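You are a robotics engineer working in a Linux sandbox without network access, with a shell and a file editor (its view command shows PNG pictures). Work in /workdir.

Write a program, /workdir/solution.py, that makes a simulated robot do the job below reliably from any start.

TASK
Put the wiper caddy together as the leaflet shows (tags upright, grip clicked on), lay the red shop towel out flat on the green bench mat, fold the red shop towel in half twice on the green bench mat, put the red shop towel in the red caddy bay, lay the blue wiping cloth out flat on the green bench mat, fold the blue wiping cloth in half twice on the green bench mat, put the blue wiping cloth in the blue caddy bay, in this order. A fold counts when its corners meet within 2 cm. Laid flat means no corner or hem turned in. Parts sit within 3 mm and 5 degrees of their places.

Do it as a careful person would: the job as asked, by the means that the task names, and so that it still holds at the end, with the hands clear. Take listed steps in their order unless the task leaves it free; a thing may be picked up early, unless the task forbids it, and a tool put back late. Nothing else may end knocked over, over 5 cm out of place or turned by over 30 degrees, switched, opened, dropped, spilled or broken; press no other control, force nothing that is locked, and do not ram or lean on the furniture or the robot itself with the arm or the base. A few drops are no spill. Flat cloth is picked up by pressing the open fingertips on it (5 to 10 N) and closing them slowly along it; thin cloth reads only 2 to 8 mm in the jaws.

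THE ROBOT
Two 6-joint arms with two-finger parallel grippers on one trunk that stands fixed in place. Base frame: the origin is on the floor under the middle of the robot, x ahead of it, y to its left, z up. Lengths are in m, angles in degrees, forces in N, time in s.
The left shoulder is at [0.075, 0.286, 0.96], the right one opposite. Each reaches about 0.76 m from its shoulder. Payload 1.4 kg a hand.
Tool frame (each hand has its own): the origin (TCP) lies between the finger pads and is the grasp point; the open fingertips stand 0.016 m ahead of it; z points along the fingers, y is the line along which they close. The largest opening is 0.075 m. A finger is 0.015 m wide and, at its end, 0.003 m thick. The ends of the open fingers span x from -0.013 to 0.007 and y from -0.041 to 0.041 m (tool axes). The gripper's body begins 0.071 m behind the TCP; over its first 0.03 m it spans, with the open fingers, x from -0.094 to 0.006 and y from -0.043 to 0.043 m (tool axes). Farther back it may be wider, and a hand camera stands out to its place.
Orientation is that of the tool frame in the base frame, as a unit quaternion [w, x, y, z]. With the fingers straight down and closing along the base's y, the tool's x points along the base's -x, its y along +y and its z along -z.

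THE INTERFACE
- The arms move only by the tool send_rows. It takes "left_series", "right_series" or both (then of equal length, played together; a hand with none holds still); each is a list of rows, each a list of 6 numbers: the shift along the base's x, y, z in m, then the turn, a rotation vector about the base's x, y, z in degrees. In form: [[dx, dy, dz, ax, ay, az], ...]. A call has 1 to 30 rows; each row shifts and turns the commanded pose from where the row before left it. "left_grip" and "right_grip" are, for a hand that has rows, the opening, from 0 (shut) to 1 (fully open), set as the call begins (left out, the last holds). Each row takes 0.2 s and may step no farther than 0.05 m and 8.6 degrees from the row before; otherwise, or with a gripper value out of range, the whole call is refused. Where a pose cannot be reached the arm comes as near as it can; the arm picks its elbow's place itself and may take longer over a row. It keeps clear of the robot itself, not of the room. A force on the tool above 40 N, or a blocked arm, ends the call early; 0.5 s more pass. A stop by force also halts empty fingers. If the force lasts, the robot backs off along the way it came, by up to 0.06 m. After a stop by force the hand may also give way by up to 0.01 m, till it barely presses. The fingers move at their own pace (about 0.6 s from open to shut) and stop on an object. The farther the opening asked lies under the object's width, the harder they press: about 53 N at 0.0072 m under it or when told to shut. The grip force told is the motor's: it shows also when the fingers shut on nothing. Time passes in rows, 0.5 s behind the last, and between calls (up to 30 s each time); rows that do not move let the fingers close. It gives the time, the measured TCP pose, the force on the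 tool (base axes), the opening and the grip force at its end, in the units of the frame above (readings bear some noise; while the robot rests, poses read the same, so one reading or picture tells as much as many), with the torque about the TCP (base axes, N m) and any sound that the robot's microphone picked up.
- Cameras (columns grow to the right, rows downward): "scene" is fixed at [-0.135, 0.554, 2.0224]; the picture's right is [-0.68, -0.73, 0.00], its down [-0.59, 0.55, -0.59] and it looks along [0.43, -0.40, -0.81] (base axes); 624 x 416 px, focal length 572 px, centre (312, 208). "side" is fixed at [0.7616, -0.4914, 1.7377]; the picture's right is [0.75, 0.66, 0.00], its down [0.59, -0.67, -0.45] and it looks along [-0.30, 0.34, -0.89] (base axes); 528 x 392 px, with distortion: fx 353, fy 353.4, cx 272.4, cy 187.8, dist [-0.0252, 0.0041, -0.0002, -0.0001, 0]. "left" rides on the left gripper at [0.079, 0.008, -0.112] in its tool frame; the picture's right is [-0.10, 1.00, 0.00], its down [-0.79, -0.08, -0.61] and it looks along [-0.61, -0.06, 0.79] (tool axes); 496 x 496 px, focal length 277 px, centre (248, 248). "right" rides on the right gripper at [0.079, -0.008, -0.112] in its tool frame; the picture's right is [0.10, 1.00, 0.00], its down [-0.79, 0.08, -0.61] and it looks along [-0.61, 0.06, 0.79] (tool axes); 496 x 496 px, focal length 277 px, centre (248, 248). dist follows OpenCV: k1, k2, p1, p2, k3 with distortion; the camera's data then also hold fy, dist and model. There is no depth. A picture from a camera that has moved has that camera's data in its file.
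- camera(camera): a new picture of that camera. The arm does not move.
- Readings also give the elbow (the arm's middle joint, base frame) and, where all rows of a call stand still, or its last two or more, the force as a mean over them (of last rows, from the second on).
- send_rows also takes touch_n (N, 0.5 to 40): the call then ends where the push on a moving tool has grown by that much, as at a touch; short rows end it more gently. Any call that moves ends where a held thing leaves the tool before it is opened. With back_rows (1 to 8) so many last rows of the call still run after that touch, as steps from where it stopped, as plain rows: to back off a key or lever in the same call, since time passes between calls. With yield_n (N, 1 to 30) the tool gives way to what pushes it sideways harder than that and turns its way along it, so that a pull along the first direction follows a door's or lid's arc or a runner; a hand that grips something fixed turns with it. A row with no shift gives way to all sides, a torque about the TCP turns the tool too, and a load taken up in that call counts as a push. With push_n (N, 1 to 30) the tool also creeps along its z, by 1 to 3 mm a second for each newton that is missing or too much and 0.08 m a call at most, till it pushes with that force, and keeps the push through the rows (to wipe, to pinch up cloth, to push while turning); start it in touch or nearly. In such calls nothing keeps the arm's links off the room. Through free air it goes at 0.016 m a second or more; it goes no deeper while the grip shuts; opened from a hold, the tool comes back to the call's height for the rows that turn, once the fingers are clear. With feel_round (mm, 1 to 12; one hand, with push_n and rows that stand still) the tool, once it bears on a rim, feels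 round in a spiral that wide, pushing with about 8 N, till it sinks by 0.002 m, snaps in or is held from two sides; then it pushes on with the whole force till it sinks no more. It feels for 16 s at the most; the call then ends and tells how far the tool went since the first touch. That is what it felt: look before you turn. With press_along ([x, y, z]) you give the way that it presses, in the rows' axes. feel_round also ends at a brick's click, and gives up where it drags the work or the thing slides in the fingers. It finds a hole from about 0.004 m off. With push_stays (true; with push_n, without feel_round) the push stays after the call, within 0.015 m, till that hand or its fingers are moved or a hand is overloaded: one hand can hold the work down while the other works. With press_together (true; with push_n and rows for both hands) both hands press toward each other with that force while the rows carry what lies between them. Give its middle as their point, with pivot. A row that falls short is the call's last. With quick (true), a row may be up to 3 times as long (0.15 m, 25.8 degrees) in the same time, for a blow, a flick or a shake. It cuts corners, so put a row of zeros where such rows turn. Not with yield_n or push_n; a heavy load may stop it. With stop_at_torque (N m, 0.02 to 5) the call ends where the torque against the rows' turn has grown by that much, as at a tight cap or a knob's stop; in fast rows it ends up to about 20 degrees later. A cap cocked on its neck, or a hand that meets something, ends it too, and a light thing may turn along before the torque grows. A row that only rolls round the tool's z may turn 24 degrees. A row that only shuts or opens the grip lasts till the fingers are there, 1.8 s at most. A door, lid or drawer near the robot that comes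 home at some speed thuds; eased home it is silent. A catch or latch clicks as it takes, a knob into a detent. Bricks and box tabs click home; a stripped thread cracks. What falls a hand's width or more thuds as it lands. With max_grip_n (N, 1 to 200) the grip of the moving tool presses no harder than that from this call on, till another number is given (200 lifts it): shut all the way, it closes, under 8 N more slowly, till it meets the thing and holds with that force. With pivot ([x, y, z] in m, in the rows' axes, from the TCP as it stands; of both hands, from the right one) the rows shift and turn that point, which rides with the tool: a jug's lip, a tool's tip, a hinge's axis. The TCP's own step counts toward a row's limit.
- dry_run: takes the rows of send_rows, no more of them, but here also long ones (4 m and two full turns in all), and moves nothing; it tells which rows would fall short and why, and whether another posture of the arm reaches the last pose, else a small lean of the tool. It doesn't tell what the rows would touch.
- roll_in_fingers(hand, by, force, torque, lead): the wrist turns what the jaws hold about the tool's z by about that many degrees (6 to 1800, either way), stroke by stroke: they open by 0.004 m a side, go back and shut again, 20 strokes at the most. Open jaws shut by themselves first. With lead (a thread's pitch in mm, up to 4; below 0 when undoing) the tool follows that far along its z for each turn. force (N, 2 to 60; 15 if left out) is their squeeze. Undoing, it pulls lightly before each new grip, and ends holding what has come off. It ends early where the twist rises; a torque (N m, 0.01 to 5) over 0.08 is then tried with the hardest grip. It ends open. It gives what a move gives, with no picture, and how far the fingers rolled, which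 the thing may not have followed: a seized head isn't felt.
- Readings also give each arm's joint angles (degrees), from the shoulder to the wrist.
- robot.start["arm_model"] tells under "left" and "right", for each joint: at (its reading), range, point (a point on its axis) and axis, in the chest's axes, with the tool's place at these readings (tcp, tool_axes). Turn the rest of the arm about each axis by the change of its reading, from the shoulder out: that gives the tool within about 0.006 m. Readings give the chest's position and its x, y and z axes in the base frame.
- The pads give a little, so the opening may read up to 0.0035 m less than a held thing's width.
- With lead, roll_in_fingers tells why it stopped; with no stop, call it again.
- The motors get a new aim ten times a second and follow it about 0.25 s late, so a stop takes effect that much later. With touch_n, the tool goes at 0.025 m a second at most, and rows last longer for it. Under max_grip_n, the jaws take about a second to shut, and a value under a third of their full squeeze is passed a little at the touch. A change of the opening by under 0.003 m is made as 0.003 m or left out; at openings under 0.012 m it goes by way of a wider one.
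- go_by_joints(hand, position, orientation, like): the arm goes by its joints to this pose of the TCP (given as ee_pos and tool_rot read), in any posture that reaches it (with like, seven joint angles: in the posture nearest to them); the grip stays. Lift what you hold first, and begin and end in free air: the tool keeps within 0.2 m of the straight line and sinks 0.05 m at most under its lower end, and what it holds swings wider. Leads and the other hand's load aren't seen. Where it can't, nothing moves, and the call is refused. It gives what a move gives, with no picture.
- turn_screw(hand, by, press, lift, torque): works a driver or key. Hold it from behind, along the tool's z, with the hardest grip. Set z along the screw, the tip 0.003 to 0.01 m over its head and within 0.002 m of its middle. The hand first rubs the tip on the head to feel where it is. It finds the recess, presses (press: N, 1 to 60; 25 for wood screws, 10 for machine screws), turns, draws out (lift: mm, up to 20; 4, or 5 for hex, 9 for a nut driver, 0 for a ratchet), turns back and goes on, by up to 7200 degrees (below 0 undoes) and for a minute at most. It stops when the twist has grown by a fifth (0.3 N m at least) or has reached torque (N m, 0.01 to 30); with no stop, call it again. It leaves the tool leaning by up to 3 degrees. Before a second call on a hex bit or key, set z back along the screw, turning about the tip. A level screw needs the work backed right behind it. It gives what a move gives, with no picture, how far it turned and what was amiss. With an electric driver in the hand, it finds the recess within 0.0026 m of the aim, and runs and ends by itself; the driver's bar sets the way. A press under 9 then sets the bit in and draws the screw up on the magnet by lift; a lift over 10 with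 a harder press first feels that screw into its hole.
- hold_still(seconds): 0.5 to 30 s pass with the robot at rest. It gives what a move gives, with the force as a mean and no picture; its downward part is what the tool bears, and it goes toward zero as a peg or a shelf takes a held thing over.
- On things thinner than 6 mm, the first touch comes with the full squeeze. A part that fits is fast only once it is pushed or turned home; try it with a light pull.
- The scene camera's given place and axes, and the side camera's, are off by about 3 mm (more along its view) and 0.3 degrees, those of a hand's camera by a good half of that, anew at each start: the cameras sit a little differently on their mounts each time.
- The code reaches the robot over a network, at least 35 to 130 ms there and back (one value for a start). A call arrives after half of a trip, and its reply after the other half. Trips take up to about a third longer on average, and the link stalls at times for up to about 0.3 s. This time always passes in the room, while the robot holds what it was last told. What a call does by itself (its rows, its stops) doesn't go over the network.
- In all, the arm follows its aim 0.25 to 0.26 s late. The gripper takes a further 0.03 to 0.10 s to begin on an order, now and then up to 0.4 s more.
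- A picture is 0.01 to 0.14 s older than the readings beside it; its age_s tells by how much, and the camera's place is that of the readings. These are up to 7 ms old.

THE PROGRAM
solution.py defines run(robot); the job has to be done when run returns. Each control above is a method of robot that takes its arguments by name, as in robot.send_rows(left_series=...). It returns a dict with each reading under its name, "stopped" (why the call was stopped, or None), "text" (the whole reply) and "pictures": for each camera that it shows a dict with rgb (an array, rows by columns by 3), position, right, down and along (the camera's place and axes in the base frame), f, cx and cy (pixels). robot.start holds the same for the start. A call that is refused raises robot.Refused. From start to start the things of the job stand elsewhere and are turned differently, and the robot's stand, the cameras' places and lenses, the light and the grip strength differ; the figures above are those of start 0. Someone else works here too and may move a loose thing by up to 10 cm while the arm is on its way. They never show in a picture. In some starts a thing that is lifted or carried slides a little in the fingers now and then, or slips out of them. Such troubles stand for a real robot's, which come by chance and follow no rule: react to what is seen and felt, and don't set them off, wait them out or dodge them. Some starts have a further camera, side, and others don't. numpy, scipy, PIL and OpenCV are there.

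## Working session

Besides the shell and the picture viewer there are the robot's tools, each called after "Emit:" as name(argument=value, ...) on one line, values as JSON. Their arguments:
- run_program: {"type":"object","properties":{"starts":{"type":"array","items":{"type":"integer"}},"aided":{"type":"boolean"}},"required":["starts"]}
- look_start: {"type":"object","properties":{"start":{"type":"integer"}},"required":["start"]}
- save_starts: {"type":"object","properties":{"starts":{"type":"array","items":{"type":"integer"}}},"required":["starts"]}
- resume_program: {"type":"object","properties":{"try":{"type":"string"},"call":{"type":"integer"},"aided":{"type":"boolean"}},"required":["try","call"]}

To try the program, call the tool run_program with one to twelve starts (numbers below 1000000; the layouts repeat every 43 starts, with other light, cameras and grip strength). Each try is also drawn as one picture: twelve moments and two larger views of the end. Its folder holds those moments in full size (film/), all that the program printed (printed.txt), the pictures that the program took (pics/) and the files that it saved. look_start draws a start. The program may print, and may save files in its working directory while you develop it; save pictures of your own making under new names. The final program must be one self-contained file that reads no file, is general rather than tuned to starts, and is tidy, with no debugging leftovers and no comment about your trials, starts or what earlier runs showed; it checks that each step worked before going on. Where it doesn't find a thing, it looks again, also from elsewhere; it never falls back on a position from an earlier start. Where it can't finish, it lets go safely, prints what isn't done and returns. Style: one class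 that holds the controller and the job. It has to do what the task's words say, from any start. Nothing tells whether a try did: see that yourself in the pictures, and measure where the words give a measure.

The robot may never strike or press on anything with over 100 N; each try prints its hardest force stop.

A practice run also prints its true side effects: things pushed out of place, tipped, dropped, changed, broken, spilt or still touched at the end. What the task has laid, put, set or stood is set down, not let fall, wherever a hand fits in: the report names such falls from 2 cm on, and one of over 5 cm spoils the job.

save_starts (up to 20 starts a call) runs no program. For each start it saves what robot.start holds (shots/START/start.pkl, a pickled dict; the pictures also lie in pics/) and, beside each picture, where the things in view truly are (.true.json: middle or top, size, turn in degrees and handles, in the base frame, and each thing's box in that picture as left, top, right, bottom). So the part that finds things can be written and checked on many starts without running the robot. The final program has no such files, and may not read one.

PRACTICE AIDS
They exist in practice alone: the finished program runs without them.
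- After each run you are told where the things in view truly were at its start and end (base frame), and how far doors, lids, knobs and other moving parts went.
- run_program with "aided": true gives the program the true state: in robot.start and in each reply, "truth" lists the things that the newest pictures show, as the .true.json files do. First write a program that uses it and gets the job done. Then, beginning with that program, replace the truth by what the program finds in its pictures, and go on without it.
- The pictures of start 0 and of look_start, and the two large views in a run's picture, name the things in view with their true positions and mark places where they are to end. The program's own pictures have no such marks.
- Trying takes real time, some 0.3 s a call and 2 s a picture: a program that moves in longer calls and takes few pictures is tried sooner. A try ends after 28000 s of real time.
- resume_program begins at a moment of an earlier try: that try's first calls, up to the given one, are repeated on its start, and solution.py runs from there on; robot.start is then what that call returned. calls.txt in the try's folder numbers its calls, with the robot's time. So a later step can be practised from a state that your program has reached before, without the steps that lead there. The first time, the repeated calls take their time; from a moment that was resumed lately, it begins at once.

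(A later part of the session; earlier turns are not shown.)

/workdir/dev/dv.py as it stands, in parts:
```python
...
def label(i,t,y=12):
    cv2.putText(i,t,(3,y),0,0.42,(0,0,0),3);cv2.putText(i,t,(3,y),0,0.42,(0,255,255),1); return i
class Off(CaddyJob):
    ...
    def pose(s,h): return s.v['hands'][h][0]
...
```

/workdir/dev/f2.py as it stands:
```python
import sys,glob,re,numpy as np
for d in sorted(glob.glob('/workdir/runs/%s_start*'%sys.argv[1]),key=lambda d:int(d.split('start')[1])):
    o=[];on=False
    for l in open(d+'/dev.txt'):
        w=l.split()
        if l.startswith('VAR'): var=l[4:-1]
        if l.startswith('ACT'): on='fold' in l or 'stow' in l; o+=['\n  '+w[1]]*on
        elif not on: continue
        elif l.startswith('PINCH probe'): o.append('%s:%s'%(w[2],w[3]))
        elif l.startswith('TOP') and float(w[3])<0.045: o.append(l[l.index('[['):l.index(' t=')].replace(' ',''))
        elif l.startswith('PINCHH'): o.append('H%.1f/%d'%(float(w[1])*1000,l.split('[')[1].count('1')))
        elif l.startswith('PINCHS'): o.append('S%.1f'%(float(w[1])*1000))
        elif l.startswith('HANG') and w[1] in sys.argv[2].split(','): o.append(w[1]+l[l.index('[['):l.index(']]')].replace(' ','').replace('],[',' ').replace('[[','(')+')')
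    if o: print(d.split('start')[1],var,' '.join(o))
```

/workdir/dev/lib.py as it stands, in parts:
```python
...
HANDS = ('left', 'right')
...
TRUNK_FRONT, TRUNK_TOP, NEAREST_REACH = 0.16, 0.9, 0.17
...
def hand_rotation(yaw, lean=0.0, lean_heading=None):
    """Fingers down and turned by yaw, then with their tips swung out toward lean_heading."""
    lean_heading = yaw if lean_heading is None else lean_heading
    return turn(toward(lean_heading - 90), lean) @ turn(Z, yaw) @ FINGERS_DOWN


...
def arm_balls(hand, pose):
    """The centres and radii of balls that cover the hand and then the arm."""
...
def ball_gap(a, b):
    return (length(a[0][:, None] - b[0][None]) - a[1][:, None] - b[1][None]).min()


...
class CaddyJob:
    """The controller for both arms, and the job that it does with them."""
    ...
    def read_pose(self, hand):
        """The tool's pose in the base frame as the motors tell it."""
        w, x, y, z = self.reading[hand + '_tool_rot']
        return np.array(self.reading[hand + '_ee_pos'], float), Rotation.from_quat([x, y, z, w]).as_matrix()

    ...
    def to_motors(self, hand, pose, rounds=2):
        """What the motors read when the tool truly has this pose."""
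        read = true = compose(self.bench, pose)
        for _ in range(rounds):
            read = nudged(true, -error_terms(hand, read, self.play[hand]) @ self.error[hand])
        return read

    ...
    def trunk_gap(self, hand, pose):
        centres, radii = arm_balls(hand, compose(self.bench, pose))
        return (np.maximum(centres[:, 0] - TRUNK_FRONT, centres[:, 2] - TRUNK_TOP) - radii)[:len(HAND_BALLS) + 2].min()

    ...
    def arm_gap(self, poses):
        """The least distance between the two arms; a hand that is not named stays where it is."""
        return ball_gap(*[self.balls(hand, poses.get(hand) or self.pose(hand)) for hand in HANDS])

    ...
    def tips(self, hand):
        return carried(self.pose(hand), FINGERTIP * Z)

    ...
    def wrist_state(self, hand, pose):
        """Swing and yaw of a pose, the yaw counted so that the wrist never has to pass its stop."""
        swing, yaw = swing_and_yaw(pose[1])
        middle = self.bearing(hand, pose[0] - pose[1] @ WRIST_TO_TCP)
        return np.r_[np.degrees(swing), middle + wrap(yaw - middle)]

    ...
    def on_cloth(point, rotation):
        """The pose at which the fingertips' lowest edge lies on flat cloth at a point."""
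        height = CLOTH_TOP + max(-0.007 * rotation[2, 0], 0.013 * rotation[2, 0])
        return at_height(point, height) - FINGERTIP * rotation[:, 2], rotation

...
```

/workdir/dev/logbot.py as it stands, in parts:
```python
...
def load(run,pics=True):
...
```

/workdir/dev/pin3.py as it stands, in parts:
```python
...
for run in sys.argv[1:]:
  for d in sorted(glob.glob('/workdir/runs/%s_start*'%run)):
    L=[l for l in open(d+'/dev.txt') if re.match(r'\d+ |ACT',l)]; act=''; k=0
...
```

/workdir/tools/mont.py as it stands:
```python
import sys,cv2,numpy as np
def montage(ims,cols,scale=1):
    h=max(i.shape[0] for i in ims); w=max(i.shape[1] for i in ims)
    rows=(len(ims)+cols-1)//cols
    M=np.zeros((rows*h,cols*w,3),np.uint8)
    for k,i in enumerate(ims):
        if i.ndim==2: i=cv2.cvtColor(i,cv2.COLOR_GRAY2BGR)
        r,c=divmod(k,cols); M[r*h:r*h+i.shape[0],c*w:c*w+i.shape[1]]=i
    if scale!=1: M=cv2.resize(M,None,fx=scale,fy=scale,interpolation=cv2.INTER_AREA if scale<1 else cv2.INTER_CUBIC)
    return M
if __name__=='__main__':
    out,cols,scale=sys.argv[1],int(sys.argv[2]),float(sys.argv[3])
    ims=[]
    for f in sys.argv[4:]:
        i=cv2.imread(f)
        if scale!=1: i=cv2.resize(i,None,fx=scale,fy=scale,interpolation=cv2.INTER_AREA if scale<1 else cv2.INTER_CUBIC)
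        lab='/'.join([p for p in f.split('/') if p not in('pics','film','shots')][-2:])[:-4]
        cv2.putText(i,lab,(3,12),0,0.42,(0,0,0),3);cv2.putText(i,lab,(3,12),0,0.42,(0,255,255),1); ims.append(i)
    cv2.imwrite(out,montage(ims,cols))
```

```bash
cd /workdir; python3 dev/f2.py 055 top,up2,hem,bay | head -32; grep -E "PINCH (inner|push|probe)|PINCHH" runs/055_start2{75,79,66,58}/dev.txt | cut -c10-100 | sed 's/\/dev.txt//' | head -70; cat dev/t35.py dev/im.py
```

```text
258 0.046 
  fold1 [[135,275,132,271],[3,4,3,1],4] top(-96,-118,3 -80,155,3 -82,158,6 -99,-119,4) 
  fold2 22.1:3.0 22.3:16.0 4.3:17.0 8.5:17.0 H3.1/0 hem(-105,-103,3 -94,137,3 -97,141,5 -106,-103,5) [[133,244,131,265],[7,0,1,4],5] top(-106,-102,3 -94,138,3 -96,141,6 -107,-101,5) 
  fold1 [[138,272,129,275],[0,9,3,1],7] top(-82,-120,10 -78,148,11 -83,154,18 -93,-122,6) 
  fold2 25.5:5.5 27.0:13.0 5.2:15.5 H0.0/9 hem(-88,-119,3 -79,150,11 -84,155,17 -96,-117,3) [[138,272,136,275],[1,7,4,3],6] top(-88,-119,3 -79,150,11 -84,155,17 -96,-117,3) 
  fold2 25.6:0.0 16.4:21.0 H4.5/0 hem(-99,-106,3 -91,128,12 -96,132,19 -105,-101,4) S2.8 up2(-83,172,13 -82,199,21 -83,206,25 -72,163,21) [[132,143,134,126],[6,6,8,1],6] top(-79,150,6 -83,143,16 -77,144,14 -76,135,3) 
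  stow bay(-121,-232,8 -119,-239,20 -123,-242,19 -124,-243,5)
259 0.046 
  fold1 [[139,283,141,271],[3,5,14,3],11] top(-80,-130,3 -97,-115,3 -77,158,8 -79,144,8) 
  fold2 21.7:0.0 16.8:13.5 7.7:13.5 H0.0/9 hem(-80,-128,3 -97,-109,3 -78,153,10 -79,142,9) [[135,280,138,270],[2,6,13,2],10] top(-80,-128,3 -97,-109,3 -78,153,10 -79,142,9) 
  fold2 27.2:6.0 27.1:16.0 4.1:15.5 8.8:15.0 H3.9/0 hem(-95,-110,3 -104,-94,4 -94,132,11 -89,130,8) S1.6 up2(-97,173,16 -97,170,32 -80,201,26 -87,203,22) [[148,152,131,108],[4,7,16,4],10] top(-98,147,5 -90,135,3 -87,142,12 -93,144,12)
260 0.036 
  fold1 
  fold1 [[136,283,135,270],[1,7,13,3],9] top(-76,-131,3 -88,-123,3 -94,152,12 -95,146,5) 
  fold2 22.8:0.0 14.2:6.0 24.6:13.5 7.7:12.5 H4.0/0 hem(-96,-108,6 -102,-91,3 -108,129,9 -104,132,4) S2.2 up2(-74,164,13 -79,170,27 -94,222,23 -82,204,12) [[142,142,140,123],[5,4,8,8],5] top(-67,153,3 -67,132,3 -86,150,11 -82,154,6) 
  stow bay(-98,-210,5 -109,-222,7 -133,-231,13 -111,-211,14)
261 0.036 
  fold1 [[143,285,122,269],[4,5,7,3],5] top(-89,-129,5 -91,142,5 -96,152,4 -92,-119,7) 
  fold2 23.4:0.0 20.7:23.5 H3.2/0 hem(-108,-109,9 -96,128,6 -107,134,3 -99,-109,8) [[135,247,129,261],[6,4,1,6],8] top(-110,-107,9 -96,128,6 -107,134,4 -101,-107,7) 
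  fold1 [[138,276,136,275],[1,5,5,3],3] top(-93,-122,10 -98,148,5 -96,154,6 -95,-122,8) 
  fold2 22.8:9.0 28.2:16.5 10.2:15.0 H3.7/0 hem(-102,-102,9 -109,115,3 -108,134,8 -104,-103,9) S1.9 up2(-91,181,17 -96,206,45 -98,210,19 -98,181,15) [[141,144,139,135],[5,3,8,7],6] top(-85,147,3 -94,132,9 -98,149,10 -91,151,3) 
  stow bay(77,-225,5 81,-231,11 74,-218,14 74,-216,5)
266 0.046 
  fold1 [[135,278,139,273],[1,5,4,2],4] top(-48,-124,5 -49,-122,3 -39,155,6 -41,152,6) 
  fold2 26.2:7.0 26.3:13.0 6.0:13.5 H3.8/0 hem(-58,-107,4 -59,-105,3 -50,139,6 -52,137,7) S3.2 up2(-44,178,13 -49,185,13 -53,201,16 -54,196,27) [[137,136,142,132],[8,2,5,4],6] top(-37,147,3 -40,151,5 -46,151,8 -49,146,8) 
  stow bay(-117,-230,5 -114,-223,8 -119,-224,13 -125,-231,9) 
  fold1 [[136,278,136,269],[1,5,5,1],7] top(-46,-125,4 -46,-123,7 -42,149,5 -40,152,5) 
  fold2 24.5:0.0 17.4:14.5 8.8:15.0 H3.5/0 hem(-57,-106,5 -57,-105,7 -51,137,4 -52,136,3) [[133,245,135,267],[5,0,2,5],9] top(-58,-104,5 -58,-104,7 -51,137,4 -52,136,3) 
  fold1 [[136,277,136,273],[1,4,6,1],6] top(-45,-126,6 -42,-123,8 -48,152,5 -50,150,4) 
  fold2 24.3:0.0 19.3:18.5 6.0:21.5 H3.5/0 hem(-55,-109,6 -52,-109,7 -63,135,4 -61,132,3) [[137,244,133,267],[4,1,2,4],10] top(-57,-107,6 -53,-107,8 -62,135,4 -61,132,3)
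274 0.046 
  fold1 [[137,273,137,276],[2,3,4,2],3] top(-117,149,7 -121,148,3 -118,-126,4 -117,-127,5) 
start275:PINCH probe 23.6 0.0 -4.5 2.5 0.3 18.5
start275:PINCH push 1.1
start275:PINCH probe 20.1 13.0 -4.0 2.3 0.6 15.2
start275:PINCH probe 6.9 12.0 -4.0 1.2 0.3 2.9
start275:PINCH inner 0.0015
start275:PINCH push -3.0
start275:PINCHH 0.0032 [0 0 0 0 0 0 0 0 0]
start275:PINCH probe 23.6 0.0 -2.5 2.2 0.3 20.5
start275:PINCH push 0.8
start275:PINCH probe 21.7 17.0 -3.0 2.2 0.9 17.2
start275:PINCH probe 5.1 17.0 -0.5 1.3 0.9 3.6
start275:PINCH inner 0.0045
start275:PINCHH 0.0045 [0 0 0 0 0 0 0 0 0]
start275:PINCH probe 22.9 0.0 -4.0 2.5 0.5 18.0
start275:PINCH push 1.3
start275:PINCH probe 21.6 16.0 -5.0 2.4 0.7 15.5
start275:PINCH probe 5.1 16.0 -3.5 1.3 0.3 1.8
start275:PINCH inner 0.0025
start275:PINCH push -1.1
start275:PINCHH 0.003 [0 0 0 0 0 0 0 0 0]
start279:PINCH probe 22.5 8.0 -2.0 3.3 0.0 20.5
start279:PINCH push 1.1
start279:PINCH probe 28.6 10.0 -2.0 3.5 0.3 26.0
start279:PINCH push 1.1
start279:PINCH probe 29.7 12.0 -1.5 3.4 0.4 27.7
start279:PINCH probe 7.8 11.5 -2.5 2.5 0.1 5.6
start279:PINCH inner 0.0023
start279:PINCH push -1.0
start279:PINCHH 0.0035 [0 0 0 0 0 0 0 0 0]
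start279:PINCH probe 23.4 0.0 -1.5 3.5 -0.1 22.0
start279:PINCH push 0.1
start279:PINCH probe 18.8 18.5 0.0 3.5 0.1 18.6
start279:PINCH probe 8.4 16.5 -1.0 2.8 0.1 7.4
start279:PINCH inner 0.0027
start279:PINCH push -0.0
start279:PINCHH 0.0031 [0 0 0 0 0 0 0 0 0]
start279:PINCH probe 22.5 0.0 -3.0 3.4 -0.5 20.5
start279:PINCH push 2.0
start279:PINCH probe 16.6 15.0 0.5 3.7 -0.5 17.5
start279:PINCH probe 11.2 16.0 -2.5 3.1 -0.1 8.5
start279:PINCH inner 0.0055
start279:PINCHH 0.0031 [0 0 0 0 0 0 0 0 0]
start266:PINCH probe 26.2 7.0 -5.5 2.1 0.9 19.0
start266:PINCH push -0.3
start266:PINCH probe 26.3 13.0 -5.0 1.8 0.8 20.6
start266:PINCH probe 6.0 13.5 -3.5 0.3 0.8 1.7
start266:PINCH inner 0.0018
start266:PINCH push -1.8
start266:PINCHH 0.0038 [0 0 0 0 0 0 0 0 0]
start266:PINCH probe 24.5 0.0 -5.5 1.8 0.5 18.0
start266:PINCH push 0.5
start266:PINCH probe 17.4 14.5 -4.0 0.9 -0.0 14.0
start266:PINCH probe 8.8 15.0 -4.0 0.8 0.6 3.5
start266:PINCH inner 0.0028
start266:PINCH push -0.2
start266:PINCHH 0.0035 [0 0 0 0 0 0 0 0 0]
start266:PINCH probe 24.3 0.0 -4.5 1.7 0.9 18.0
start266:PINCH push -0.2
start266:PINCH probe 19.3 18.5 -3.5 0.8 1.0 14.6
start266:PINCH probe 6.0 21.5 -2.5 -0.5 0.8 3.0
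start266:PINCH inner 0.0018
start266:PINCH push -0.7
start266:PINCHH 0.0035 [0 0 0 0 0 0 0 0 0]
start258:PINCH probe 22.1 3.0 -5.0 2.8 -0.4 18.0
start258:PINCH push -0.6
start258:PINCH probe 22.3 16.0 -4.5 1.8 -0.6 18.4
start258:PINCH probe 4.3 17.0 -2.0 0.1 -0.9 3.6
start258:PINCH probe 8.5 17.0 -4.0 0.9 -1.4 6.4
start258:PINCH inner 0.0025
start258:PINCH push -1.0
from dv import *
ims=[]
for a in sys.argv[1:]:
    run,ns=a.split(':')
    for n in ns.split(','):
        im=cv2.imread('/workdir/runs/%s/im/%04d_right.png'%(run,int(n)))[140:260,170:340]
        ims.append(label(cv2.resize(im,None,fx=2.4,fy=2.4,interpolation=cv2.INTER_CUBIC),run[-2:]+'/'+n))
cv2.imwrite('/workdir/v/a.png',montage(ims,4))
"""im.py cols size run:n,n,n ... : raw pictures"""
from dv import *
import glob
ims=[]
for a in sys.argv[3:]:
    run,ns=a.split(':')
    for r in ns.split(','):
        lo,hi=(r.split('-')*2)[:2]
        for n in range(int(lo),int(hi)+1):
            for f in glob.glob('/workdir/runs/%s/im/%04d_*.png'%(run,n)):
                s=int(sys.argv[2]); ims.append(label(cv2.resize(cv2.imread(f),(s,s),interpolation=cv2.INTER_AREA),'%s/%d'%(run.split('start')[1],n)))
cv2.imwrite('/workdir/v/a.png',montage(ims,int(sys.argv[1]))); print(len(ims))Exception ignored on flushing sys.stdout:
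BrokenPipeError: [Errno 32] Broken pipe
```

```bash
cd /workdir; cat > dev/t52.py <<'E'
"""t52.py RUN [starts]: the last pictures of every hem pinch"""
from dv import *
import glob
ims=[]; K=int(sys.argv[2])
for d in sorted(glob.glob('/workdir/runs/%s_start*'%sys.argv[1])):
    if len(sys.argv)>3 and d.split('start')[1] not in sys.argv[3:]: continue
    n=0; fs=sorted(glob.glob(d+'/im/*_right.png')); ns=[int(f.split('/')[-1][:4]) for f in fs]
    for l in open(d+'/dev.txt'):
        w=l.split()
        if w and w[0].isdigit(): n=int(w[0])
        if l.startswith('PINCH inner'): inner=float(w[2])*1000
        if l.startswith('PINCHH'):
            i=ns.index(n+1)
            for k in range(i-K+1,i+1):
                im=cv2.imread(fs[k])[130:270,175:335]
                ims.append(label(cv2.resize(im,None,fx=1.6,fy=1.6,interpolation=cv2.INTER_CUBIC),'%s/%d i%.1f H%.1f'%(d[-3:],ns[k],inner,float(w[1])*1000)))
cv2.imwrite('/workdir/v/a.png',montage(ims,6)); print(len(ims))
E
cd dev; python3 t52.py 055 6 275 266
```

```text
36
```

View /workdir/v/a.png

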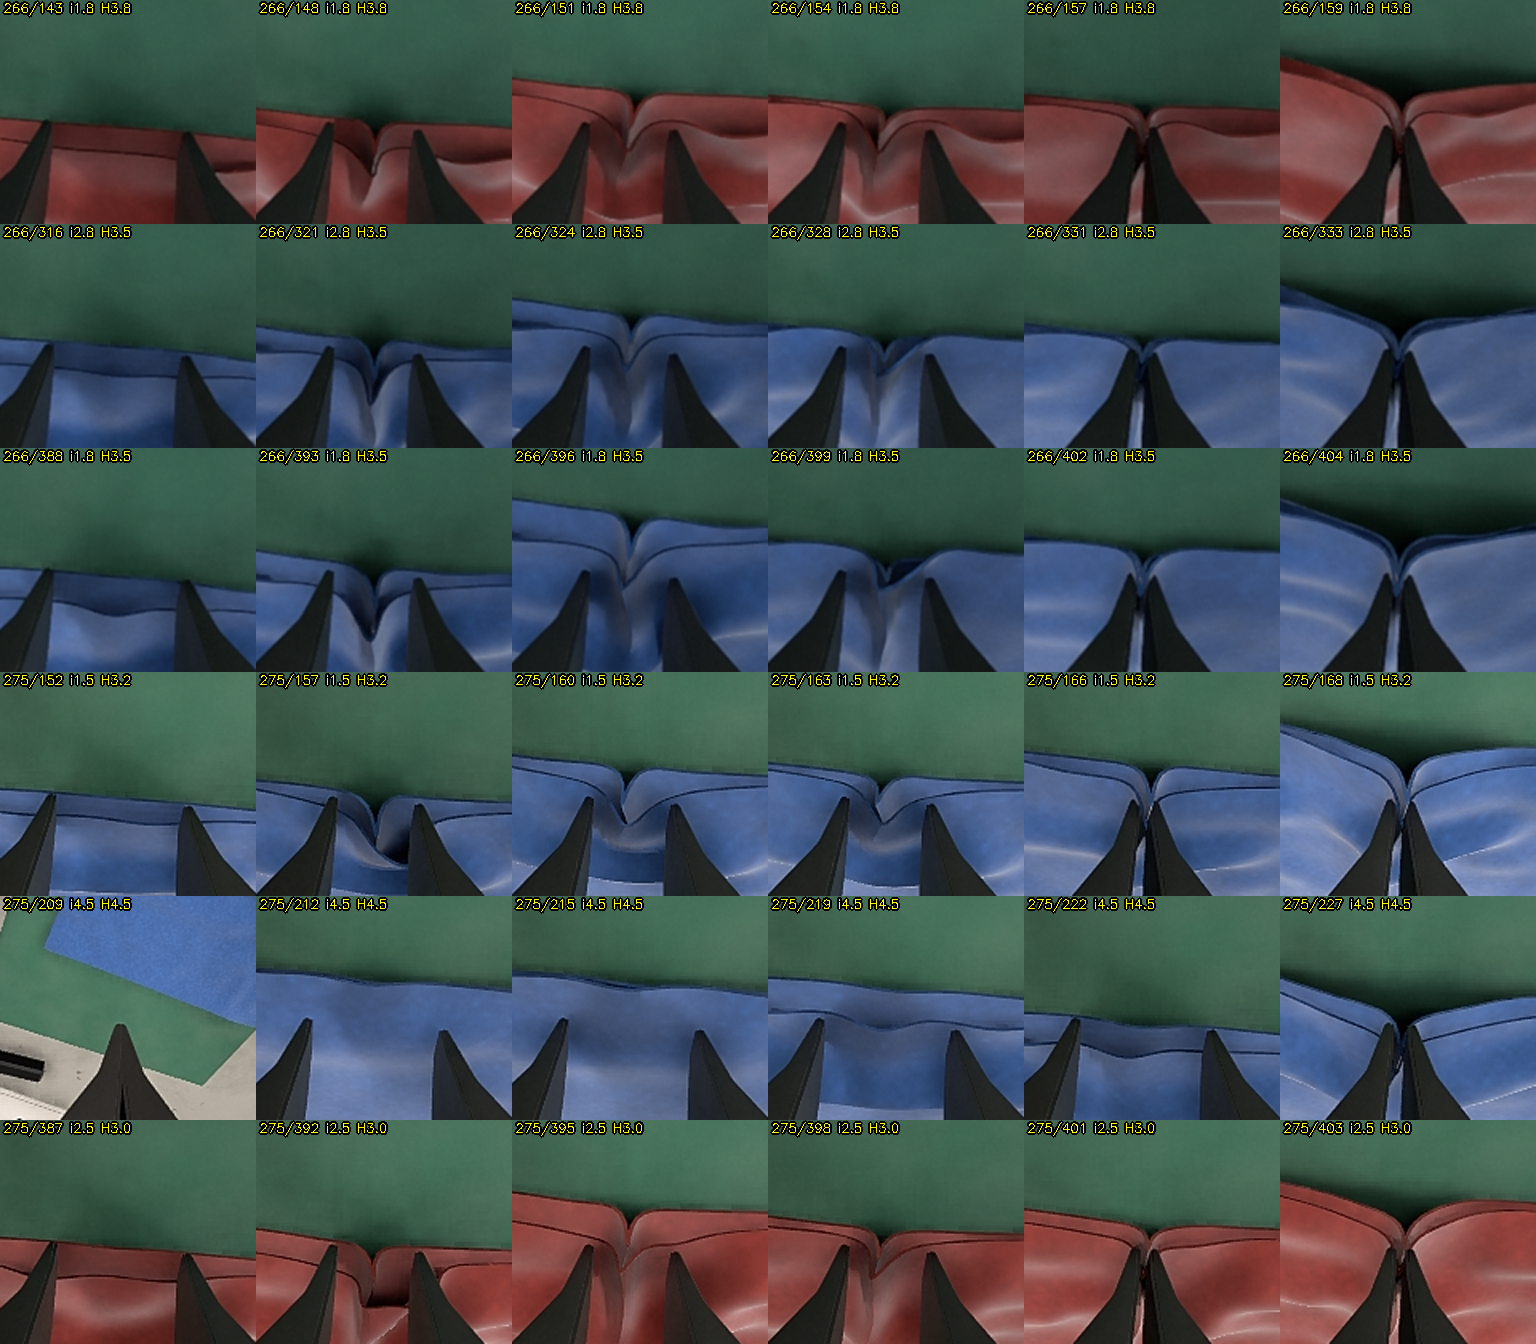

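```bash
cd /workdir/dev; python3 t52.py 055 6 276 274; cd ..; grep -A1 -E " (touch|nip|slide|press|unpinch|hover|follow) .*STOP" runs/055_start*/dev.txt | grep ">>" | cut -c10-260 | sed 's/\/dev.txt//; s/out of reach, approached as far as the arm can//g' | uniq | head -50
```

```text
42
start259-    >> ['stopped in row 12 (left hand): the force on the tool passed its limit at 40 N (the readings are from after the stop); the commanded pose is now the measured one']
start259-    >> ['stopped in row 3 (right hand): the held thing left the tool; the commanded pose is now the measured one']
start259-    >> ['stopped in row 1 (right hand): the held thing left the tool; the commanded pose is now the measured one']
start259-    >> ['left hand : row 11 (row 11: the arm would meet the other arm; short by 0.015 m and 7.0 degrees)', 'right hand : row 11 (row 11: the a
start266-    >> ["left hand : row 1 (row 1: the arm can't take that pose from this posture; short by 0.0 m and 4.0 degrees)"]
start266-    >> ["left hand : row 1 (row 1: the arm can't take that pose from this posture; short by 0.0 m and 3.0 degrees)"]
start274-    >> ["right hand : row 3 (row 3: the arm would meet the robot's body; short by 0.008 m and 0.0 degrees)"]
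start274-    >> ["right hand : row 1 (row 1: the arm would meet the robot's body; short by 0.005 m and 0.0 degrees)"]
start274-    >> ["right hand : row 1 (row 1: the arm would meet the robot's body; short by 0.009 m and 1.0 degrees)"]
start274-    >> ["right hand : row 1 (row 1: the arm would meet the robot's body; short by 0.006 m and 0.0 degrees)"]
start274-    >> ["right hand : row 2 (row 2: the arm would meet the robot's body; short by 0.006 m and 0.0 degrees)"]
start274-    >> ["right hand : row 1 (row 1: the arm would meet the robot's body; short by 0.006 m and 0.0 degrees)"]
start274-    >> ["right hand : row 2 (row 2: the arm would meet the robot's body; short by 0.009 m and 0.0 degrees)"]
start274-    >> ["right hand : row 1 (row 1: the arm would meet the robot's body; short by 0.005 m and 0.0 degrees)"]
start274-    >> ["right hand : row 1 (row 1: the arm would meet the robot's body; short by 0.009 m and 1.0 degrees)"]
start274-    >> ["right hand : row 1 (row 1: the arm would meet the robot's body; short by 0.008 m and 0.0 degrees)"]
start274-    >> ["right hand : row 2 (row 2: the arm would meet the robot's body; short by 0.004 m and 0.0 degrees)"]
start274-    >> ["right hand : row 1 (row 1: the arm would meet the robot's body; short by 0.007 m and 0.0 degrees)"]
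start274-    >> ["right hand : row 5 (row 5: the arm would meet the robot's body; short by 0.011 m and 2.0 degrees)"]
start274-    >> ["left hand : row 1 (row 1: the arm would meet the robot's body; short by 0.01 m and 1.0 degrees)"]
start274-    >> ["right hand : row 1 (row 1: the arm would meet the robot's body; short by 0.006 m and 1.0 degrees)"]
start276-    >> ['stopped in row 3 (right hand): the held thing left the tool; the commanded pose is now the measured one']
start277-    >> ['stopped in row 4 (right hand): the held thing left the tool; the commanded pose is now the measured one']
start279-    >> ['stopped in row 14 (left hand): the arm was blocked (arm near the other arm); the commanded pose is now the measured one']
start279-    >> ['left hand : row 12 (row 12: the arm would meet the other arm; short by 0.006 m and 3.0 degrees)', 'right hand : row 12 (row 12: the a
start279-    >> ["left hand : row 1 (row 1: the arm can't take that pose from this posture; short by 0.0 m and 4.0 degrees)"]
start279-    >> ["left hand : row 1 (row 1: the arm can't take that pose from this posture; short by 0.0 m and 3.0 degrees)"]
start283-    >> ["right hand : row 2 (row 2: the arm would meet the robot's body; short by 0.003 m and 0.0 degrees)"]
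start283-    >> ["right hand : row 1 (row 1: the arm would meet the robot's body; short by 0.003 m and 0.0 degrees)"]
start285-    >> ['stopped in row 7 (right hand): the force on the tool passed its limit at 40 N (the readings are from after the stop); the commanded pose is now the measured one']
```

View /workdir/v/a.png

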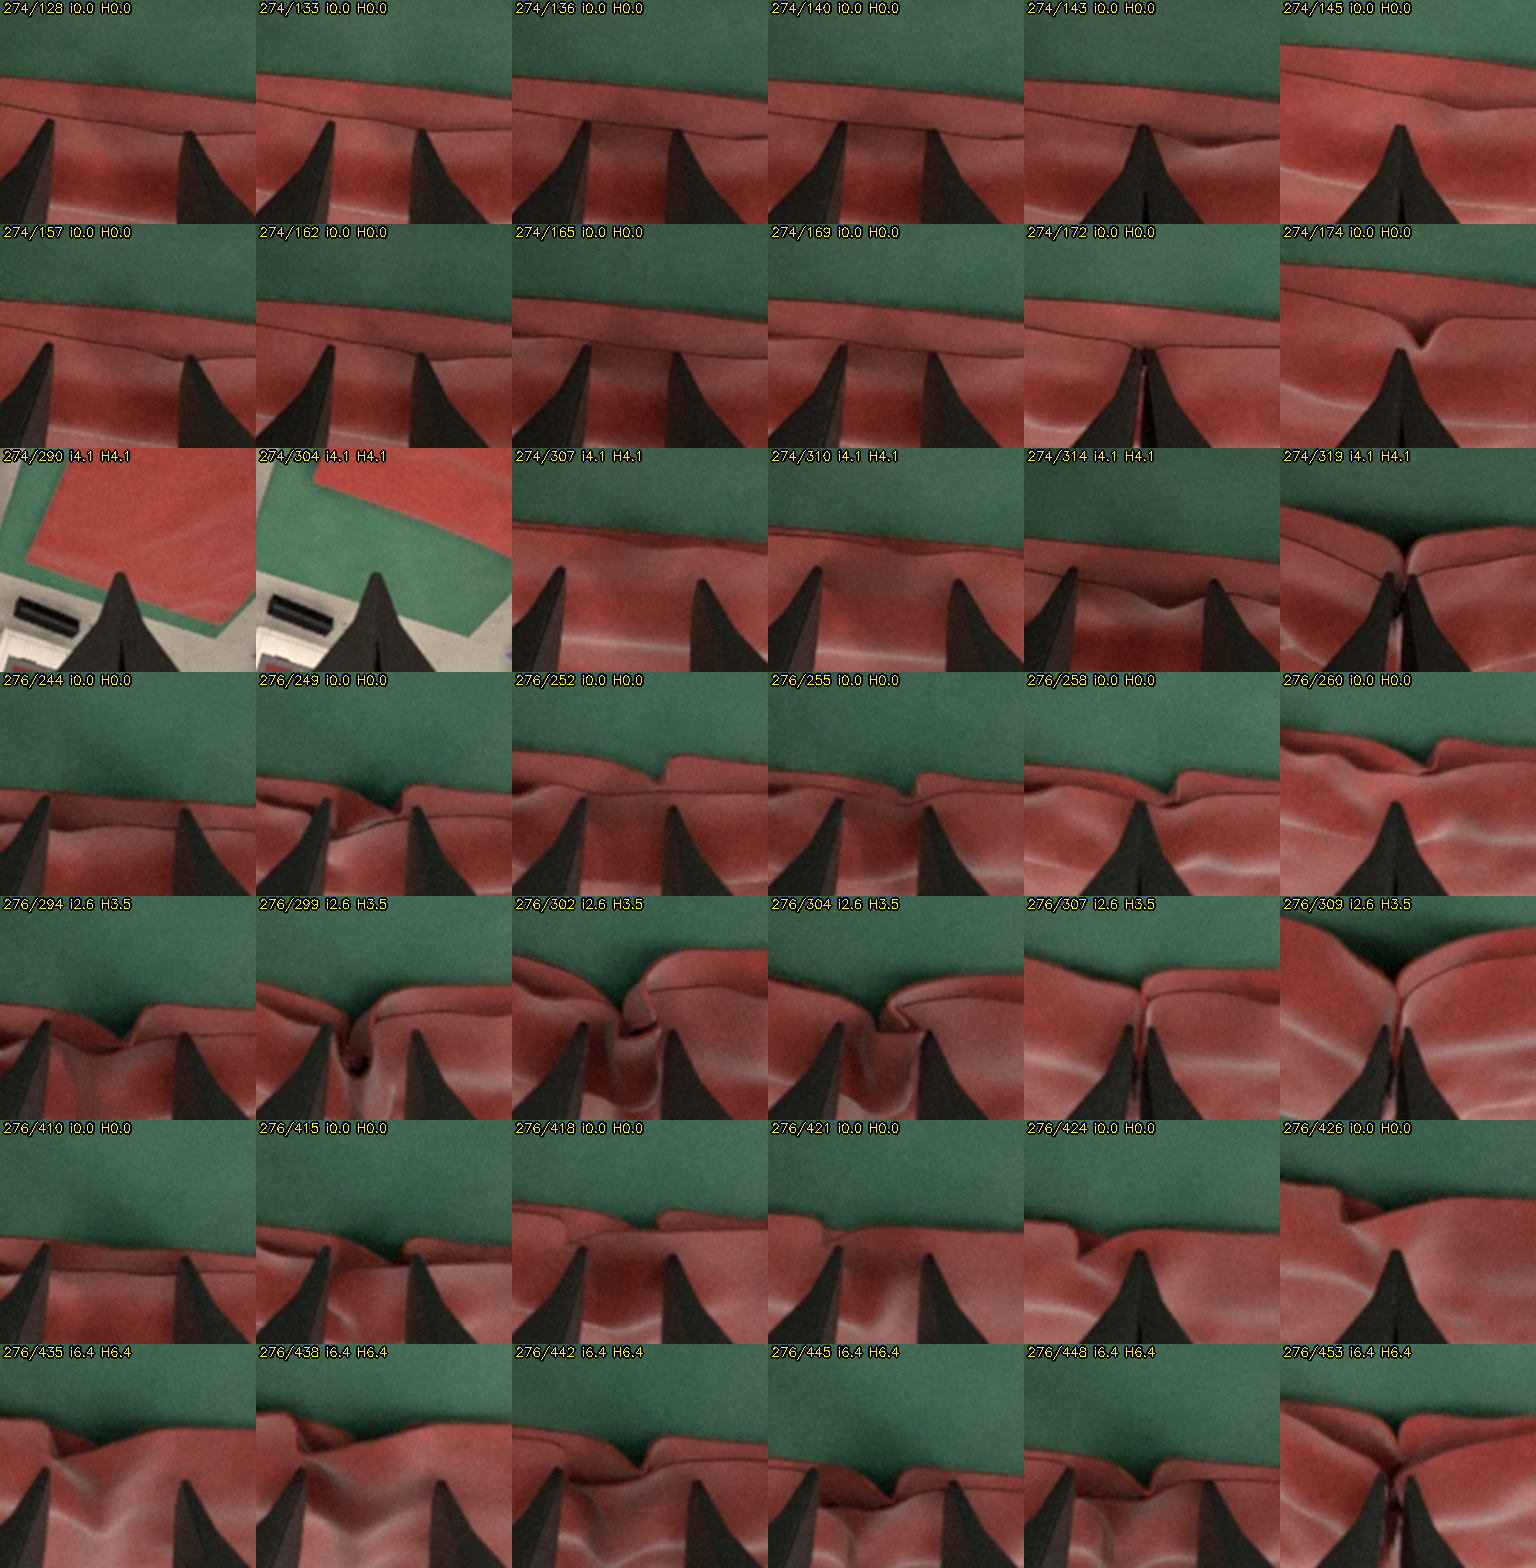

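```bash
cd /workdir; cat dev/pin3.py dev/logbot.py; grep -B4 -E "ACT (miss|lost)|inner 0.0$" runs/055_start{276,260,258,259}/dev.txt | cut -c10-230 | sed 's/\/dev.txt//' | grep -E "press|nip|ACT"
```

```text
import sys,glob,re,numpy as np,ast
E=[]
for run in sys.argv[1:]:
  for d in sorted(glob.glob('/workdir/runs/%s_start*'%run)):
    L=[l for l in open(d+'/dev.txt') if re.match(r'\d+ |ACT',l)]; act=''; k=0
    for i,l in enumerate(L[:-1]):
        if l.startswith('ACT'): act=l.split()[1]; k=0
        if ' press ' in l and re.match(r'\d+ (pinch|fold_again) 1r',L[i+1]):
            k+=1
            for h in 'lr':
                a,b=[re.search(r'\| %s (\[.*?\]) e(\[.*?\]) F(\[.*?\]) op ([\d.]+)/(\d+)'%h,x) for x in (l,L[i+1])]
                if a and b and k==1: E.append((d[-3:],act,h,eval(a[1])[2],eval(a[2])[2],eval(a[3])[2],float(b[4]),float(b[5]),np.hypot(*(np.array(eval(b[1]))-eval(a[1]))[:2]),eval(b[1])[2]-eval(a[1])[2],np.hypot(*eval(a[3])[:2])))
op=np.array([e[6] for e in E]); print(len(E),np.histogram(op,[0,0.2,0.8,1.2,1.7,2,2.5,3,4,6,99])[0])
for j,nm in ((0,'start'),(1,'act'),(2,'hand')): print(nm,{v:'%d/%d'%(sum(e[6]<1.2 for e in E if e[j]==v),sum(e[j]==v for e in E)) for v in sorted({e[j] for e in E})})
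for j,nm in ((3,'z'),(4,'ez'),(5,'Fz'),(7,'grip'),(8,'moved'),(9,'dz'),(10,'Fxy')):
    x=np.array([e[j] for e in E]); o=np.argsort(x); print(nm,['%.1f:%d%%'%(x[p].mean(),100*(op[p]<1.2).mean()) for p in np.array_split(o,6)])
import pickle,time,numpy as np,cv2,os
class Log:
    """dev wrapper: records every call"""
    def __init__(s,robot):
        s._r=robot; s.start=robot.start; s.Refused=robot.Refused; s.n=0; s.f=open('log.pkl','wb'); s.t0=time.time()
        os.makedirs('im',exist_ok=True)
        s.truth={}
        s._rec('start',{},robot.start,0)
    def _rec(s,name,kw,r,dt):
        d=dict(r); P={}
        for c,p in (r.get('pictures') or {}).items():
            p=dict(p); fn='im/%04d_%s.png'%(s.n,c); cv2.imwrite(fn,p.pop('rgb')[...,::-1],[cv2.IMWRITE_PNG_COMPRESSION,1]); p['file']=fn; P[c]=p
        d['pictures']=P
        for t in r.get('truth') or []: s.truth[t['name']]=t
        pickle.dump((s.n,name,kw,d,dt),s.f); s.f.flush()
    def __getattr__(s,name):
        fn=getattr(s._r,name)
        def call(**kw):
            t=time.time(); s.n+=1
            r=fn(**kw); s._rec(name,kw,r,time.time()-t); return r
        return call
def load(run,pics=True):
    out=[]
    with open(run+'/log.pkl','rb') as f:
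        while True:
            try: e=pickle.load(f)
            except Exception: break
            if pics:
                for p in e[3]['pictures'].values(): p['rgb']=cv2.imread(run+'/'+p['file'])[...,::-1].copy()
            out.append(e)
    return out
start276-ACT fold1
start276-152 press 7r 4s t=287 | l [-8.6, 117.4, 21.9] e[12.2, -7.3, 21.8] F[0.6, 0.4, 11.1] op 36.1/0 | r [-5.5, -129.6, 19.0] e[14.8, 4.9, 17.0] F[-0.8, -0.2, 6.7] op 36.1/0  
start276-153 nip 1r 14s t=293 | l [-9.7, 117.9, 21.9] e[11.0, -6.9, 21.8] F[-0.2, -1.1, 9.9] op 0.0/39 | r [-7.0, -130.3, 19.2] e[13.4, 4.0, 17.2] F[0.1, 0.1, 6.5] op 2.6/10  
start276:ACT miss
start276-ACT fold1
start276-173 press 8r 5s t=329 | l [-9.3, 113.6, 21.9] e[13.1, -8.7, 20.7] F[-0.6, 0.1, 7.5] op 36.1/0 | r [-9.2, -133.6, 18.7] e[16.0, 6.2, 20.8] F[0.4, -0.5, 8.1] op 36.1/0  
start276-174 nip 1r 3s t=330 | l [-10.6, 114.3, 22.0] e[11.8, -8.2, 20.8] F[-1.7, 0.3, 9.2] op 0.0/40 | r [-10.3, -133.6, 18.9] e[15.0, 6.3, 21.0] F[-0.5, -0.3, 8.0] op 2.0/52  
start276:ACT miss
start276-ACT fold1
start276-201 press 8r 5s t=382 | l [-12.8, 110.3, 22.1] e[11.4, -7.6, 22.1] F[1.2, -0.8, 9.2] op 36.1/0 | r [-9.7, -138.2, 18.8] e[14.9, 5.1, 20.6] F[0.2, -0.3, 8.7] op 36.1/0  
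start276-202 nip 1r 12s t=388 | l [-12.8, 110.6, 22.0] e[11.5, -7.2, 22.0] F[-0.8, -0.7, 8.3] op 0.0/40 | r [-9.9, -138.4, 18.9] e[14.8, 4.7, 20.6] F[-1.1, -0.5, 8.6] op 3.5/5  
start276:ACT miss
start276-245 nip 2r 3s t=460 | r [-92.5, 16.1, 19.8] e[12.1, 14.0, 23.2] F[-1.2, -1.5, 9.0] op 42.0/0  
start276-246 nip 1r 4s t=461 | r [-90.5, 23.9, 19.8] e[14.3, 21.5, 23.5] F[-0.8, 0.6, 6.9] op 0.0/40  
start276-247 nip 3r 3s t=463 | r [-92.3, 14.8, 27.8] e[-0.7, -0.5, -1.3] F[0.8, 0.0, -0.5] op 0.0/40  
start276-341 press 7r 6s t=588 | l [21.1, 104.1, 20.8] e[10.3, -5.2, 21.4] F[0.7, -0.9, 8.7] op 36.1/0 | r [17.4, -137.0, 19.1] e[16.4, 3.2, 21.7] F[1.1, -0.5, 6.5] op 35.9/0  
start276-342 nip 1r 20s t=594 | l [20.0, 103.9, 20.8] e[9.0, -5.5, 21.4] F[-1.0, 0.2, 8.2] op 1.8/2 | r [15.6, -137.5, 18.7] e[14.7, 2.8, 21.3] F[0.6, -0.2, 8.6] op 2.2/34  
start276:ACT lost
start276-411 nip 2r 4s t=716 | r [-89.7, 16.5, 19.8] e[16.6, 13.1, 23.3] F[-1.7, -1.3, 8.4] op 42.0/0  
start276-412 nip 1r 7s t=718 | r [-87.7, 23.3, 19.6] e[18.5, 19.9, 23.3] F[-0.1, 0.9, 7.1] op 0.0/40  
start276-413 nip 3r 4s t=720 | r [-89.9, 13.5, 27.7] e[0.6, -3.8, -1.5] F[0.9, -0.3, -0.5] op 0.0/40  STOP stopped in row 3 (right hand): the held thing left the tool; the commanded pose is now the measured one
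start260-184 press 7r 4s t=339 | l [6.5, 125.3, 21.1] e[17.3, -7.2, 18.7] F[0.2, -0.7, 9.6] op 36.1/0 | r [8.7, -120.3, 22.9] e[19.2, 8.1, 21.3] F[0.1, 0.5, 8.7] op 35.9/0  
start260-185 nip 1r 4s t=341 | l [5.5, 125.7, 20.6] e[16.0, -7.2, 18.2] F[0.3, -1.1, 8.9] op 5.5/36 | r [9.5, -120.4, 22.8] e[20.0, 7.9, 21.3] F[0.3, 0.0, 8.4] op 6.2/34  
start260:ACT lost
start258-274 nip 2r 4s t=466 | r [-94.5, 18.4, 21.0] e[12.5, 14.2, 20.2] F[-1.1, -0.5, 9.1] op 41.7/0  
start258-275 nip 1r 19s t=471 | r [-94.8, 18.4, 21.1] e[12.3, 14.2, 20.3] F[-0.3, -0.8, 8.0] op 1.7/3  
start258-276 nip 3r 5s t=473 | r [-95.2, 16.3, 28.1] e[-0.3, -2.1, -1.4] F[1.8, -0.1, 0.1] op 0.0/40  
start259-158 nip 2r 3s t=289 | r [-86.3, 15.7, 20.6] e[12.2, 14.4, 20.7] F[-0.8, 0.5, 8.5] op 41.6/0  
start259-159 nip 1r 6s t=291 | r [-85.1, 20.6, 20.8] e[13.3, 19.3, 20.8] F[-0.2, 0.4, 6.7] op 0.0/42  
start259-160 nip 3r 4s t=293 | r [-88.3, 15.2, 26.8] e[-2.7, 0.2, -2.5] F[-1.1, -0.7, -0.1] op 0.0/41  STOP stopped in row 3 (right hand): the held thing left the tool; the commanded pose is now the measured one
```

```bash
cd /workdir/dev; cat > t53.py <<'E'
"""roll of the hand at every pinch vs. outcome"""
from dv import *
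import glob,re
E=[]
for run in sys.argv[1:]:
  for d in sorted(glob.glob('/workdir/runs/%s_start*'%run)):
    R={e[0]:e for e in load(d,False)}; sts=sorted(glob.glob(d+'/st/*.pkl'))
    L=[l for l in open(d+'/dev.txt') if re.match(r'\d+ |ACT',l)]; act=''
    for i,l in enumerate(L[:-2]):
        if l.startswith('ACT'): act=l.split()[1]
        if re.match(r'\d+ (nip|pinch|fold_again) 1r',l) and re.match(r'\d+ (press|nip) ',L[i-1]):
            n=int(l.split()[0]); j=CaddyJob.__new__(CaddyJob); j.__dict__.update(pickle.load(open([s for s in sts if int(s[-8:-4])<=n][-1],'rb')))
            for h in HANDS:
                if R[n][2].get(h+'_grip')==0 and R[n-1][3][h+'_opening']>0.02:
                    ro=[];P=[]
                    for k in (n-2,n-1,n):
                        j.reading=R[k][3] if h+'_ee_pos' in R[k][3] else R[k-1][3]; p=j.pose(h); ro.append(np.degrees(p[1][2,1])); P.append(p)
                    after=next(R[k][3] for k in range(n+1,n+5) if h+'_opening' in R[k][3])[h+'_opening']
                    E.append((d[-3:],act,h[0],R[n-1][3][h+'_opening']*1000,*ro,(P[2][0]-P[1][0])@P[1][1][:,1]*1000,min(R[n][3][h+'_opening'],after)*1000,n))
for e in E:
    if e[8]<0.8 and e[1] in('fold1','fold2'): print(e[:3],np.round(e[3:],1))
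for act in ('fold1','fold2','lay'):
  for h in 'lr':
    F=np.array([e[3:] for e in E if e[1]==act and e[2]==h]); print(act,h,len(F),'miss',(F[:,5]<0.8).sum(),'roll hover %.1f±%.1f press %.1f±%.1f shut %.1f±%.1f shift %.1f±%.1f'%tuple(x for k in (1,2,3,4) for x in (F[:,k].mean(),F[:,k].std())),'corr',np.corrcoef(F[:,2],F[:,4])[0,1].round(2))
F=np.array([e[3:] for e in E]); 
for nm,x in (('width',F[:,0]),('roll',abs(F[:,2])),('shift',abs(F[:,4]))):
    o=np.argsort(x); print(nm,['%.1f:%d%%'%(x[p].mean(),100*(F[p,5]<0.8).mean()) for p in np.array_split(o,8)])
E
python3 t53.py 055 050 046
```

```text
('258', 'fold2', 'r') [ 41.7   0.5   0.2   0.2  -0.    0.  275. ]
('259', 'fold2', 'r') [ 41.6   0.3   0.2   1.1   5.    0.  159. ]
('260', 'fold1', 'r') [ 35.9  -0.4  -0.6  -1.   -0.8   0.  185. ]
('274', 'fold2', 'r') [ 41.8  -0.2  -0.2  -0.2  -0.7   0.  130. ]
('274', 'fold2', 'r') [ 42.5  -0.2  -0.2  -0.3  -0.3   0.  159. ]
('276', 'fold1', 'l') [ 36.1   0.6   0.1  -0.2  -1.2   0.  153. ]
('276', 'fold1', 'l') [ 36.1   0.4   0.   -0.   -1.3   0.  174. ]
('276', 'fold1', 'l') [ 36.1   0.6  -0.1  -0.2   0.1   0.  202. ]
('276', 'fold2', 'r') [ 42.   -0.   -0.3   1.7   7.5   0.  246. ]
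('276', 'fold1', 'l') [ 36.1   0.3   0.1  -0.3  -1.3   0.  342. ]
('276', 'fold2', 'r') [ 42.   -0.1  -0.3   1.3   6.8   0.  412. ]
('197', 'fold1', 'l') [ 35.9   0.1  -0.2  -0.3  -1.3   0.3 555. ]
('198', 'fold1', 'r') [ 36.   -0.9   0.   -0.2  -0.3   0.  568. ]
('199', 'fold1', 'r') [ 35.9   1.    1.4   0.2  -4.6   0.  295. ]
('200', 'fold1', 'l') [ 36.   -0.5  -0.6  -0.4   2.5   0.  582. ]
('200', 'fold1', 'r') [ 36.   -0.1  -0.2  -0.    1.3   0.  582. ]
('202', 'fold1', 'l') [ 36.    0.3  -0.2  -0.1   0.5   0.  607. ]
('226', 'fold2', 'l') [ 38.1  -0.2  -4.3  -2.4   8.8   0.  417. ]
('105', 'fold1', 'l') [ 35.9   0.3   0.2  -0.3  -1.6   0.  292. ]
('114', 'fold1', 'l') [ 36.    0.5   0.4  -0.2  -2.1   0.  316. ]
('t86', 'fold1', 'r') [ 36.   -0.    0.3   0.3  -0.7   0.  294. ]
fold1 l 70 miss 9 roll hover 0.3±0.3 press -0.0±0.3 shut -0.1±0.3 shift -0.2±1.8 corr -0.57
fold1 r 69 miss 5 roll hover -0.2±0.4 press 0.0±0.4 shut 0.1±0.4 shift 0.6±2.2 corr -0.65
fold2 l 31 miss 1 roll hover -0.6±1.7 press -3.5±3.1 shut -3.2±3.1 shift 2.7±2.7 corr -0.43
fold2 r 32 miss 6 roll hover 0.1±0.4 press 0.0±0.3 shut 0.1±0.8 shift 0.1±3.5 corr -0.1
lay l 481 miss 39 roll hover 0.1±0.5 press -0.0±0.9 shut 0.0±1.3 shift 0.3±4.4 corr -0.18
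lay r 477 miss 30 roll hover -0.1±0.4 press -0.0±0.6 shut -0.0±1.0 shift -0.0±3.9 corr -0.09
width ['35.8:11%', '35.9:6%', '36.0:5%', '36.0:11%', '36.0:7%', '36.0:5%', '36.2:5%', '45.2:6%']
roll ['0.0:7%', '0.1:5%', '0.1:2%', '0.2:9%', '0.3:9%', '0.3:9%', '0.5:6%', '1.8:7%']
shift ['0.2:4%', '0.7:4%', '1.2:7%', '1.8:5%', '2.6:5%', '3.6:8%', '5.0:9%', '8.2:13%']
```

```bash
cd /workdir/dev; cat > t54.py <<'E'
from dv import *
import glob,re
for d in sorted(glob.glob('/workdir/runs/055_start*')):
    R={e[0]:e for e in load(d,False)}; sts=sorted(glob.glob(d+'/st/*.pkl'))
    j=CaddyJob.__new__(CaddyJob); j.__dict__.update(pickle.load(open(sts[-1],'rb')))
    p=j.on_cloth(np.array([-0.09,0.015]),hand_rotation(0,20))
    print(d[-3:],'bench',j.bench[0].round(3),'true',R[0][3]['truth'] and [t['top'] for t in R[0][3]['truth'] if 'mat' in t['name']],[(j.to_motors(h,p)[0]-p[0]).round(3) for h in HANDS])
    k=0
    for n,e in R.items():
        t=e[3].get('text','')
        for h in HANDS:
            if re.search(h+r" hand out of reach[^\n]*robot's body",t) and k<4:
                k+=1; j.reading=e[3]; c,r=arm_balls(h,j.read_pose(h)); g=(np.maximum(c[:,0]-TRUNK_FRONT,c[:,2]-TRUNK_TOP)-r)[:12]
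                print('   ',n,h,'gap bench %.3f motors %.3f'%(j.trunk_gap(h,j.pose(h)),g.min()),g.argmin(),j.wrist_state(h,j.pose(h)).round(),j.tips(h).round(3))
        if 'other arm' in t:
            j.reading=e[3]; print('   ',n,'arms: bench %.3f motors %.3f'%(j.arm_gap({}),ball_gap(*[arm_balls(h,j.read_pose(h)) for h in HANDS])),[(j.pose(h)[0].round(2).tolist(),j.wrist_state(h,j.pose(h)).round().tolist()) for h in HANDS])
E
python3 t54.py
```

```text
258 bench [0.428 0.001 0.74 ] true [[0.425, 0.0, 0.742]] [array([ 0.42 , -0.012,  0.744]), array([ 0.421, -0.001,  0.737])]
259 bench [ 0.426 -0.01   0.74 ] true [[0.425, 0.0, 0.742]] [array([ 0.419, -0.022,  0.749]), array([ 0.425, -0.003,  0.74 ])]
    256 arms: bench 0.002 motors -0.008 [([0.01, 0.02, 0.2], [-19.0, -0.0, 0.0, 43.0]), ([-0.14, -0.07, 0.19], [10.0, -5.0, 0.0, 39.0])]
260 bench [0.425 0.005 0.74 ] true [[0.425, 0.0, 0.742]] [array([0.424, 0.001, 0.738]), array([0.421, 0.011, 0.742])]
261 bench [0.425 0.003 0.74 ] true [[0.425, 0.0, 0.742]] [array([ 0.426, -0.001,  0.736]), array([0.427, 0.001, 0.738])]
266 bench [ 0.378 -0.046  0.74 ] true [[0.375, -0.05, 0.742]] [array([ 0.367, -0.066,  0.745]), array([ 0.376, -0.054,  0.739])]
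274 bench [0.452 0.004 0.74 ] true [[0.425, 0.0, 0.742]] [array([ 0.424, -0.011,  0.745]), array([0.42 , 0.008, 0.743])]
    126 right gap bench 0.043 motors 0.009 9 [  0. -20.   0.   1.] [-0.114  0.011  0.021]
    127 right gap bench 0.043 motors 0.009 9 [  0. -20.   0.   1.] [-0.114  0.011  0.021]
    129 right gap bench 0.043 motors 0.009 9 [  0. -20.   0.   1.] [-0.114  0.011  0.021]
    131 right gap bench 0.041 motors 0.008 9 [ -0. -20.   0.   1.] [-0.115  0.011  0.022]
275 bench [0.428 0.009 0.74 ] true [[0.425, 0.0, 0.742]] [array([0.429, 0.002, 0.738]), array([0.425, 0.006, 0.741])]
276 bench [0.424 0.005 0.74 ] true [[0.425, 0.0, 0.742]] [array([0.428, 0.   , 0.738]), array([0.424, 0.007, 0.745])]
277 bench [ 0.433 -0.004  0.74 ] true [[0.425, 0.0, 0.742]] [array([ 0.418, -0.016,  0.743]), array([0.423, 0.   , 0.738])]
279 bench [0.424 0.001 0.74 ] true [[0.425, 0.0, 0.742]] [array([ 0.422, -0.013,  0.74 ]), array([ 0.429, -0.009,  0.736])]
    100 arms: bench 0.015 motors 0.012 [([0.02, 0.07, 0.19], [-25.0, -0.0, 0.0, 41.0]), ([-0.15, 0.04, 0.19], [23.0, 1.0, -0.0, -18.0])]
    107 arms: bench -0.003 motors -0.013 [([0.03, -0.02, 0.19], [-24.0, -2.0, 0.0, 51.0]), ([-0.15, -0.09, 0.18], [11.0, 3.0, -0.0, 28.0])]
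283 bench [ 0.378 -0.146  0.74 ] true [[0.375, -0.15, 0.742]] [array([ 0.366, -0.173,  0.751]), array([ 0.373, -0.15 ,  0.737])]
    195 right gap bench 0.033 motors 0.029 9 [  2. -22.   0.   3.] [-0.045  0.014  0.011]
    196 right gap bench 0.033 motors 0.029 9 [  2. -22.   0.   3.] [-0.045  0.014  0.011]
285 bench [ 0.427 -0.001  0.74 ] true [[0.425, 0.0, 0.742]] [array([0.427, 0.003, 0.738]), array([ 0.428, -0.011,  0.735])]
```

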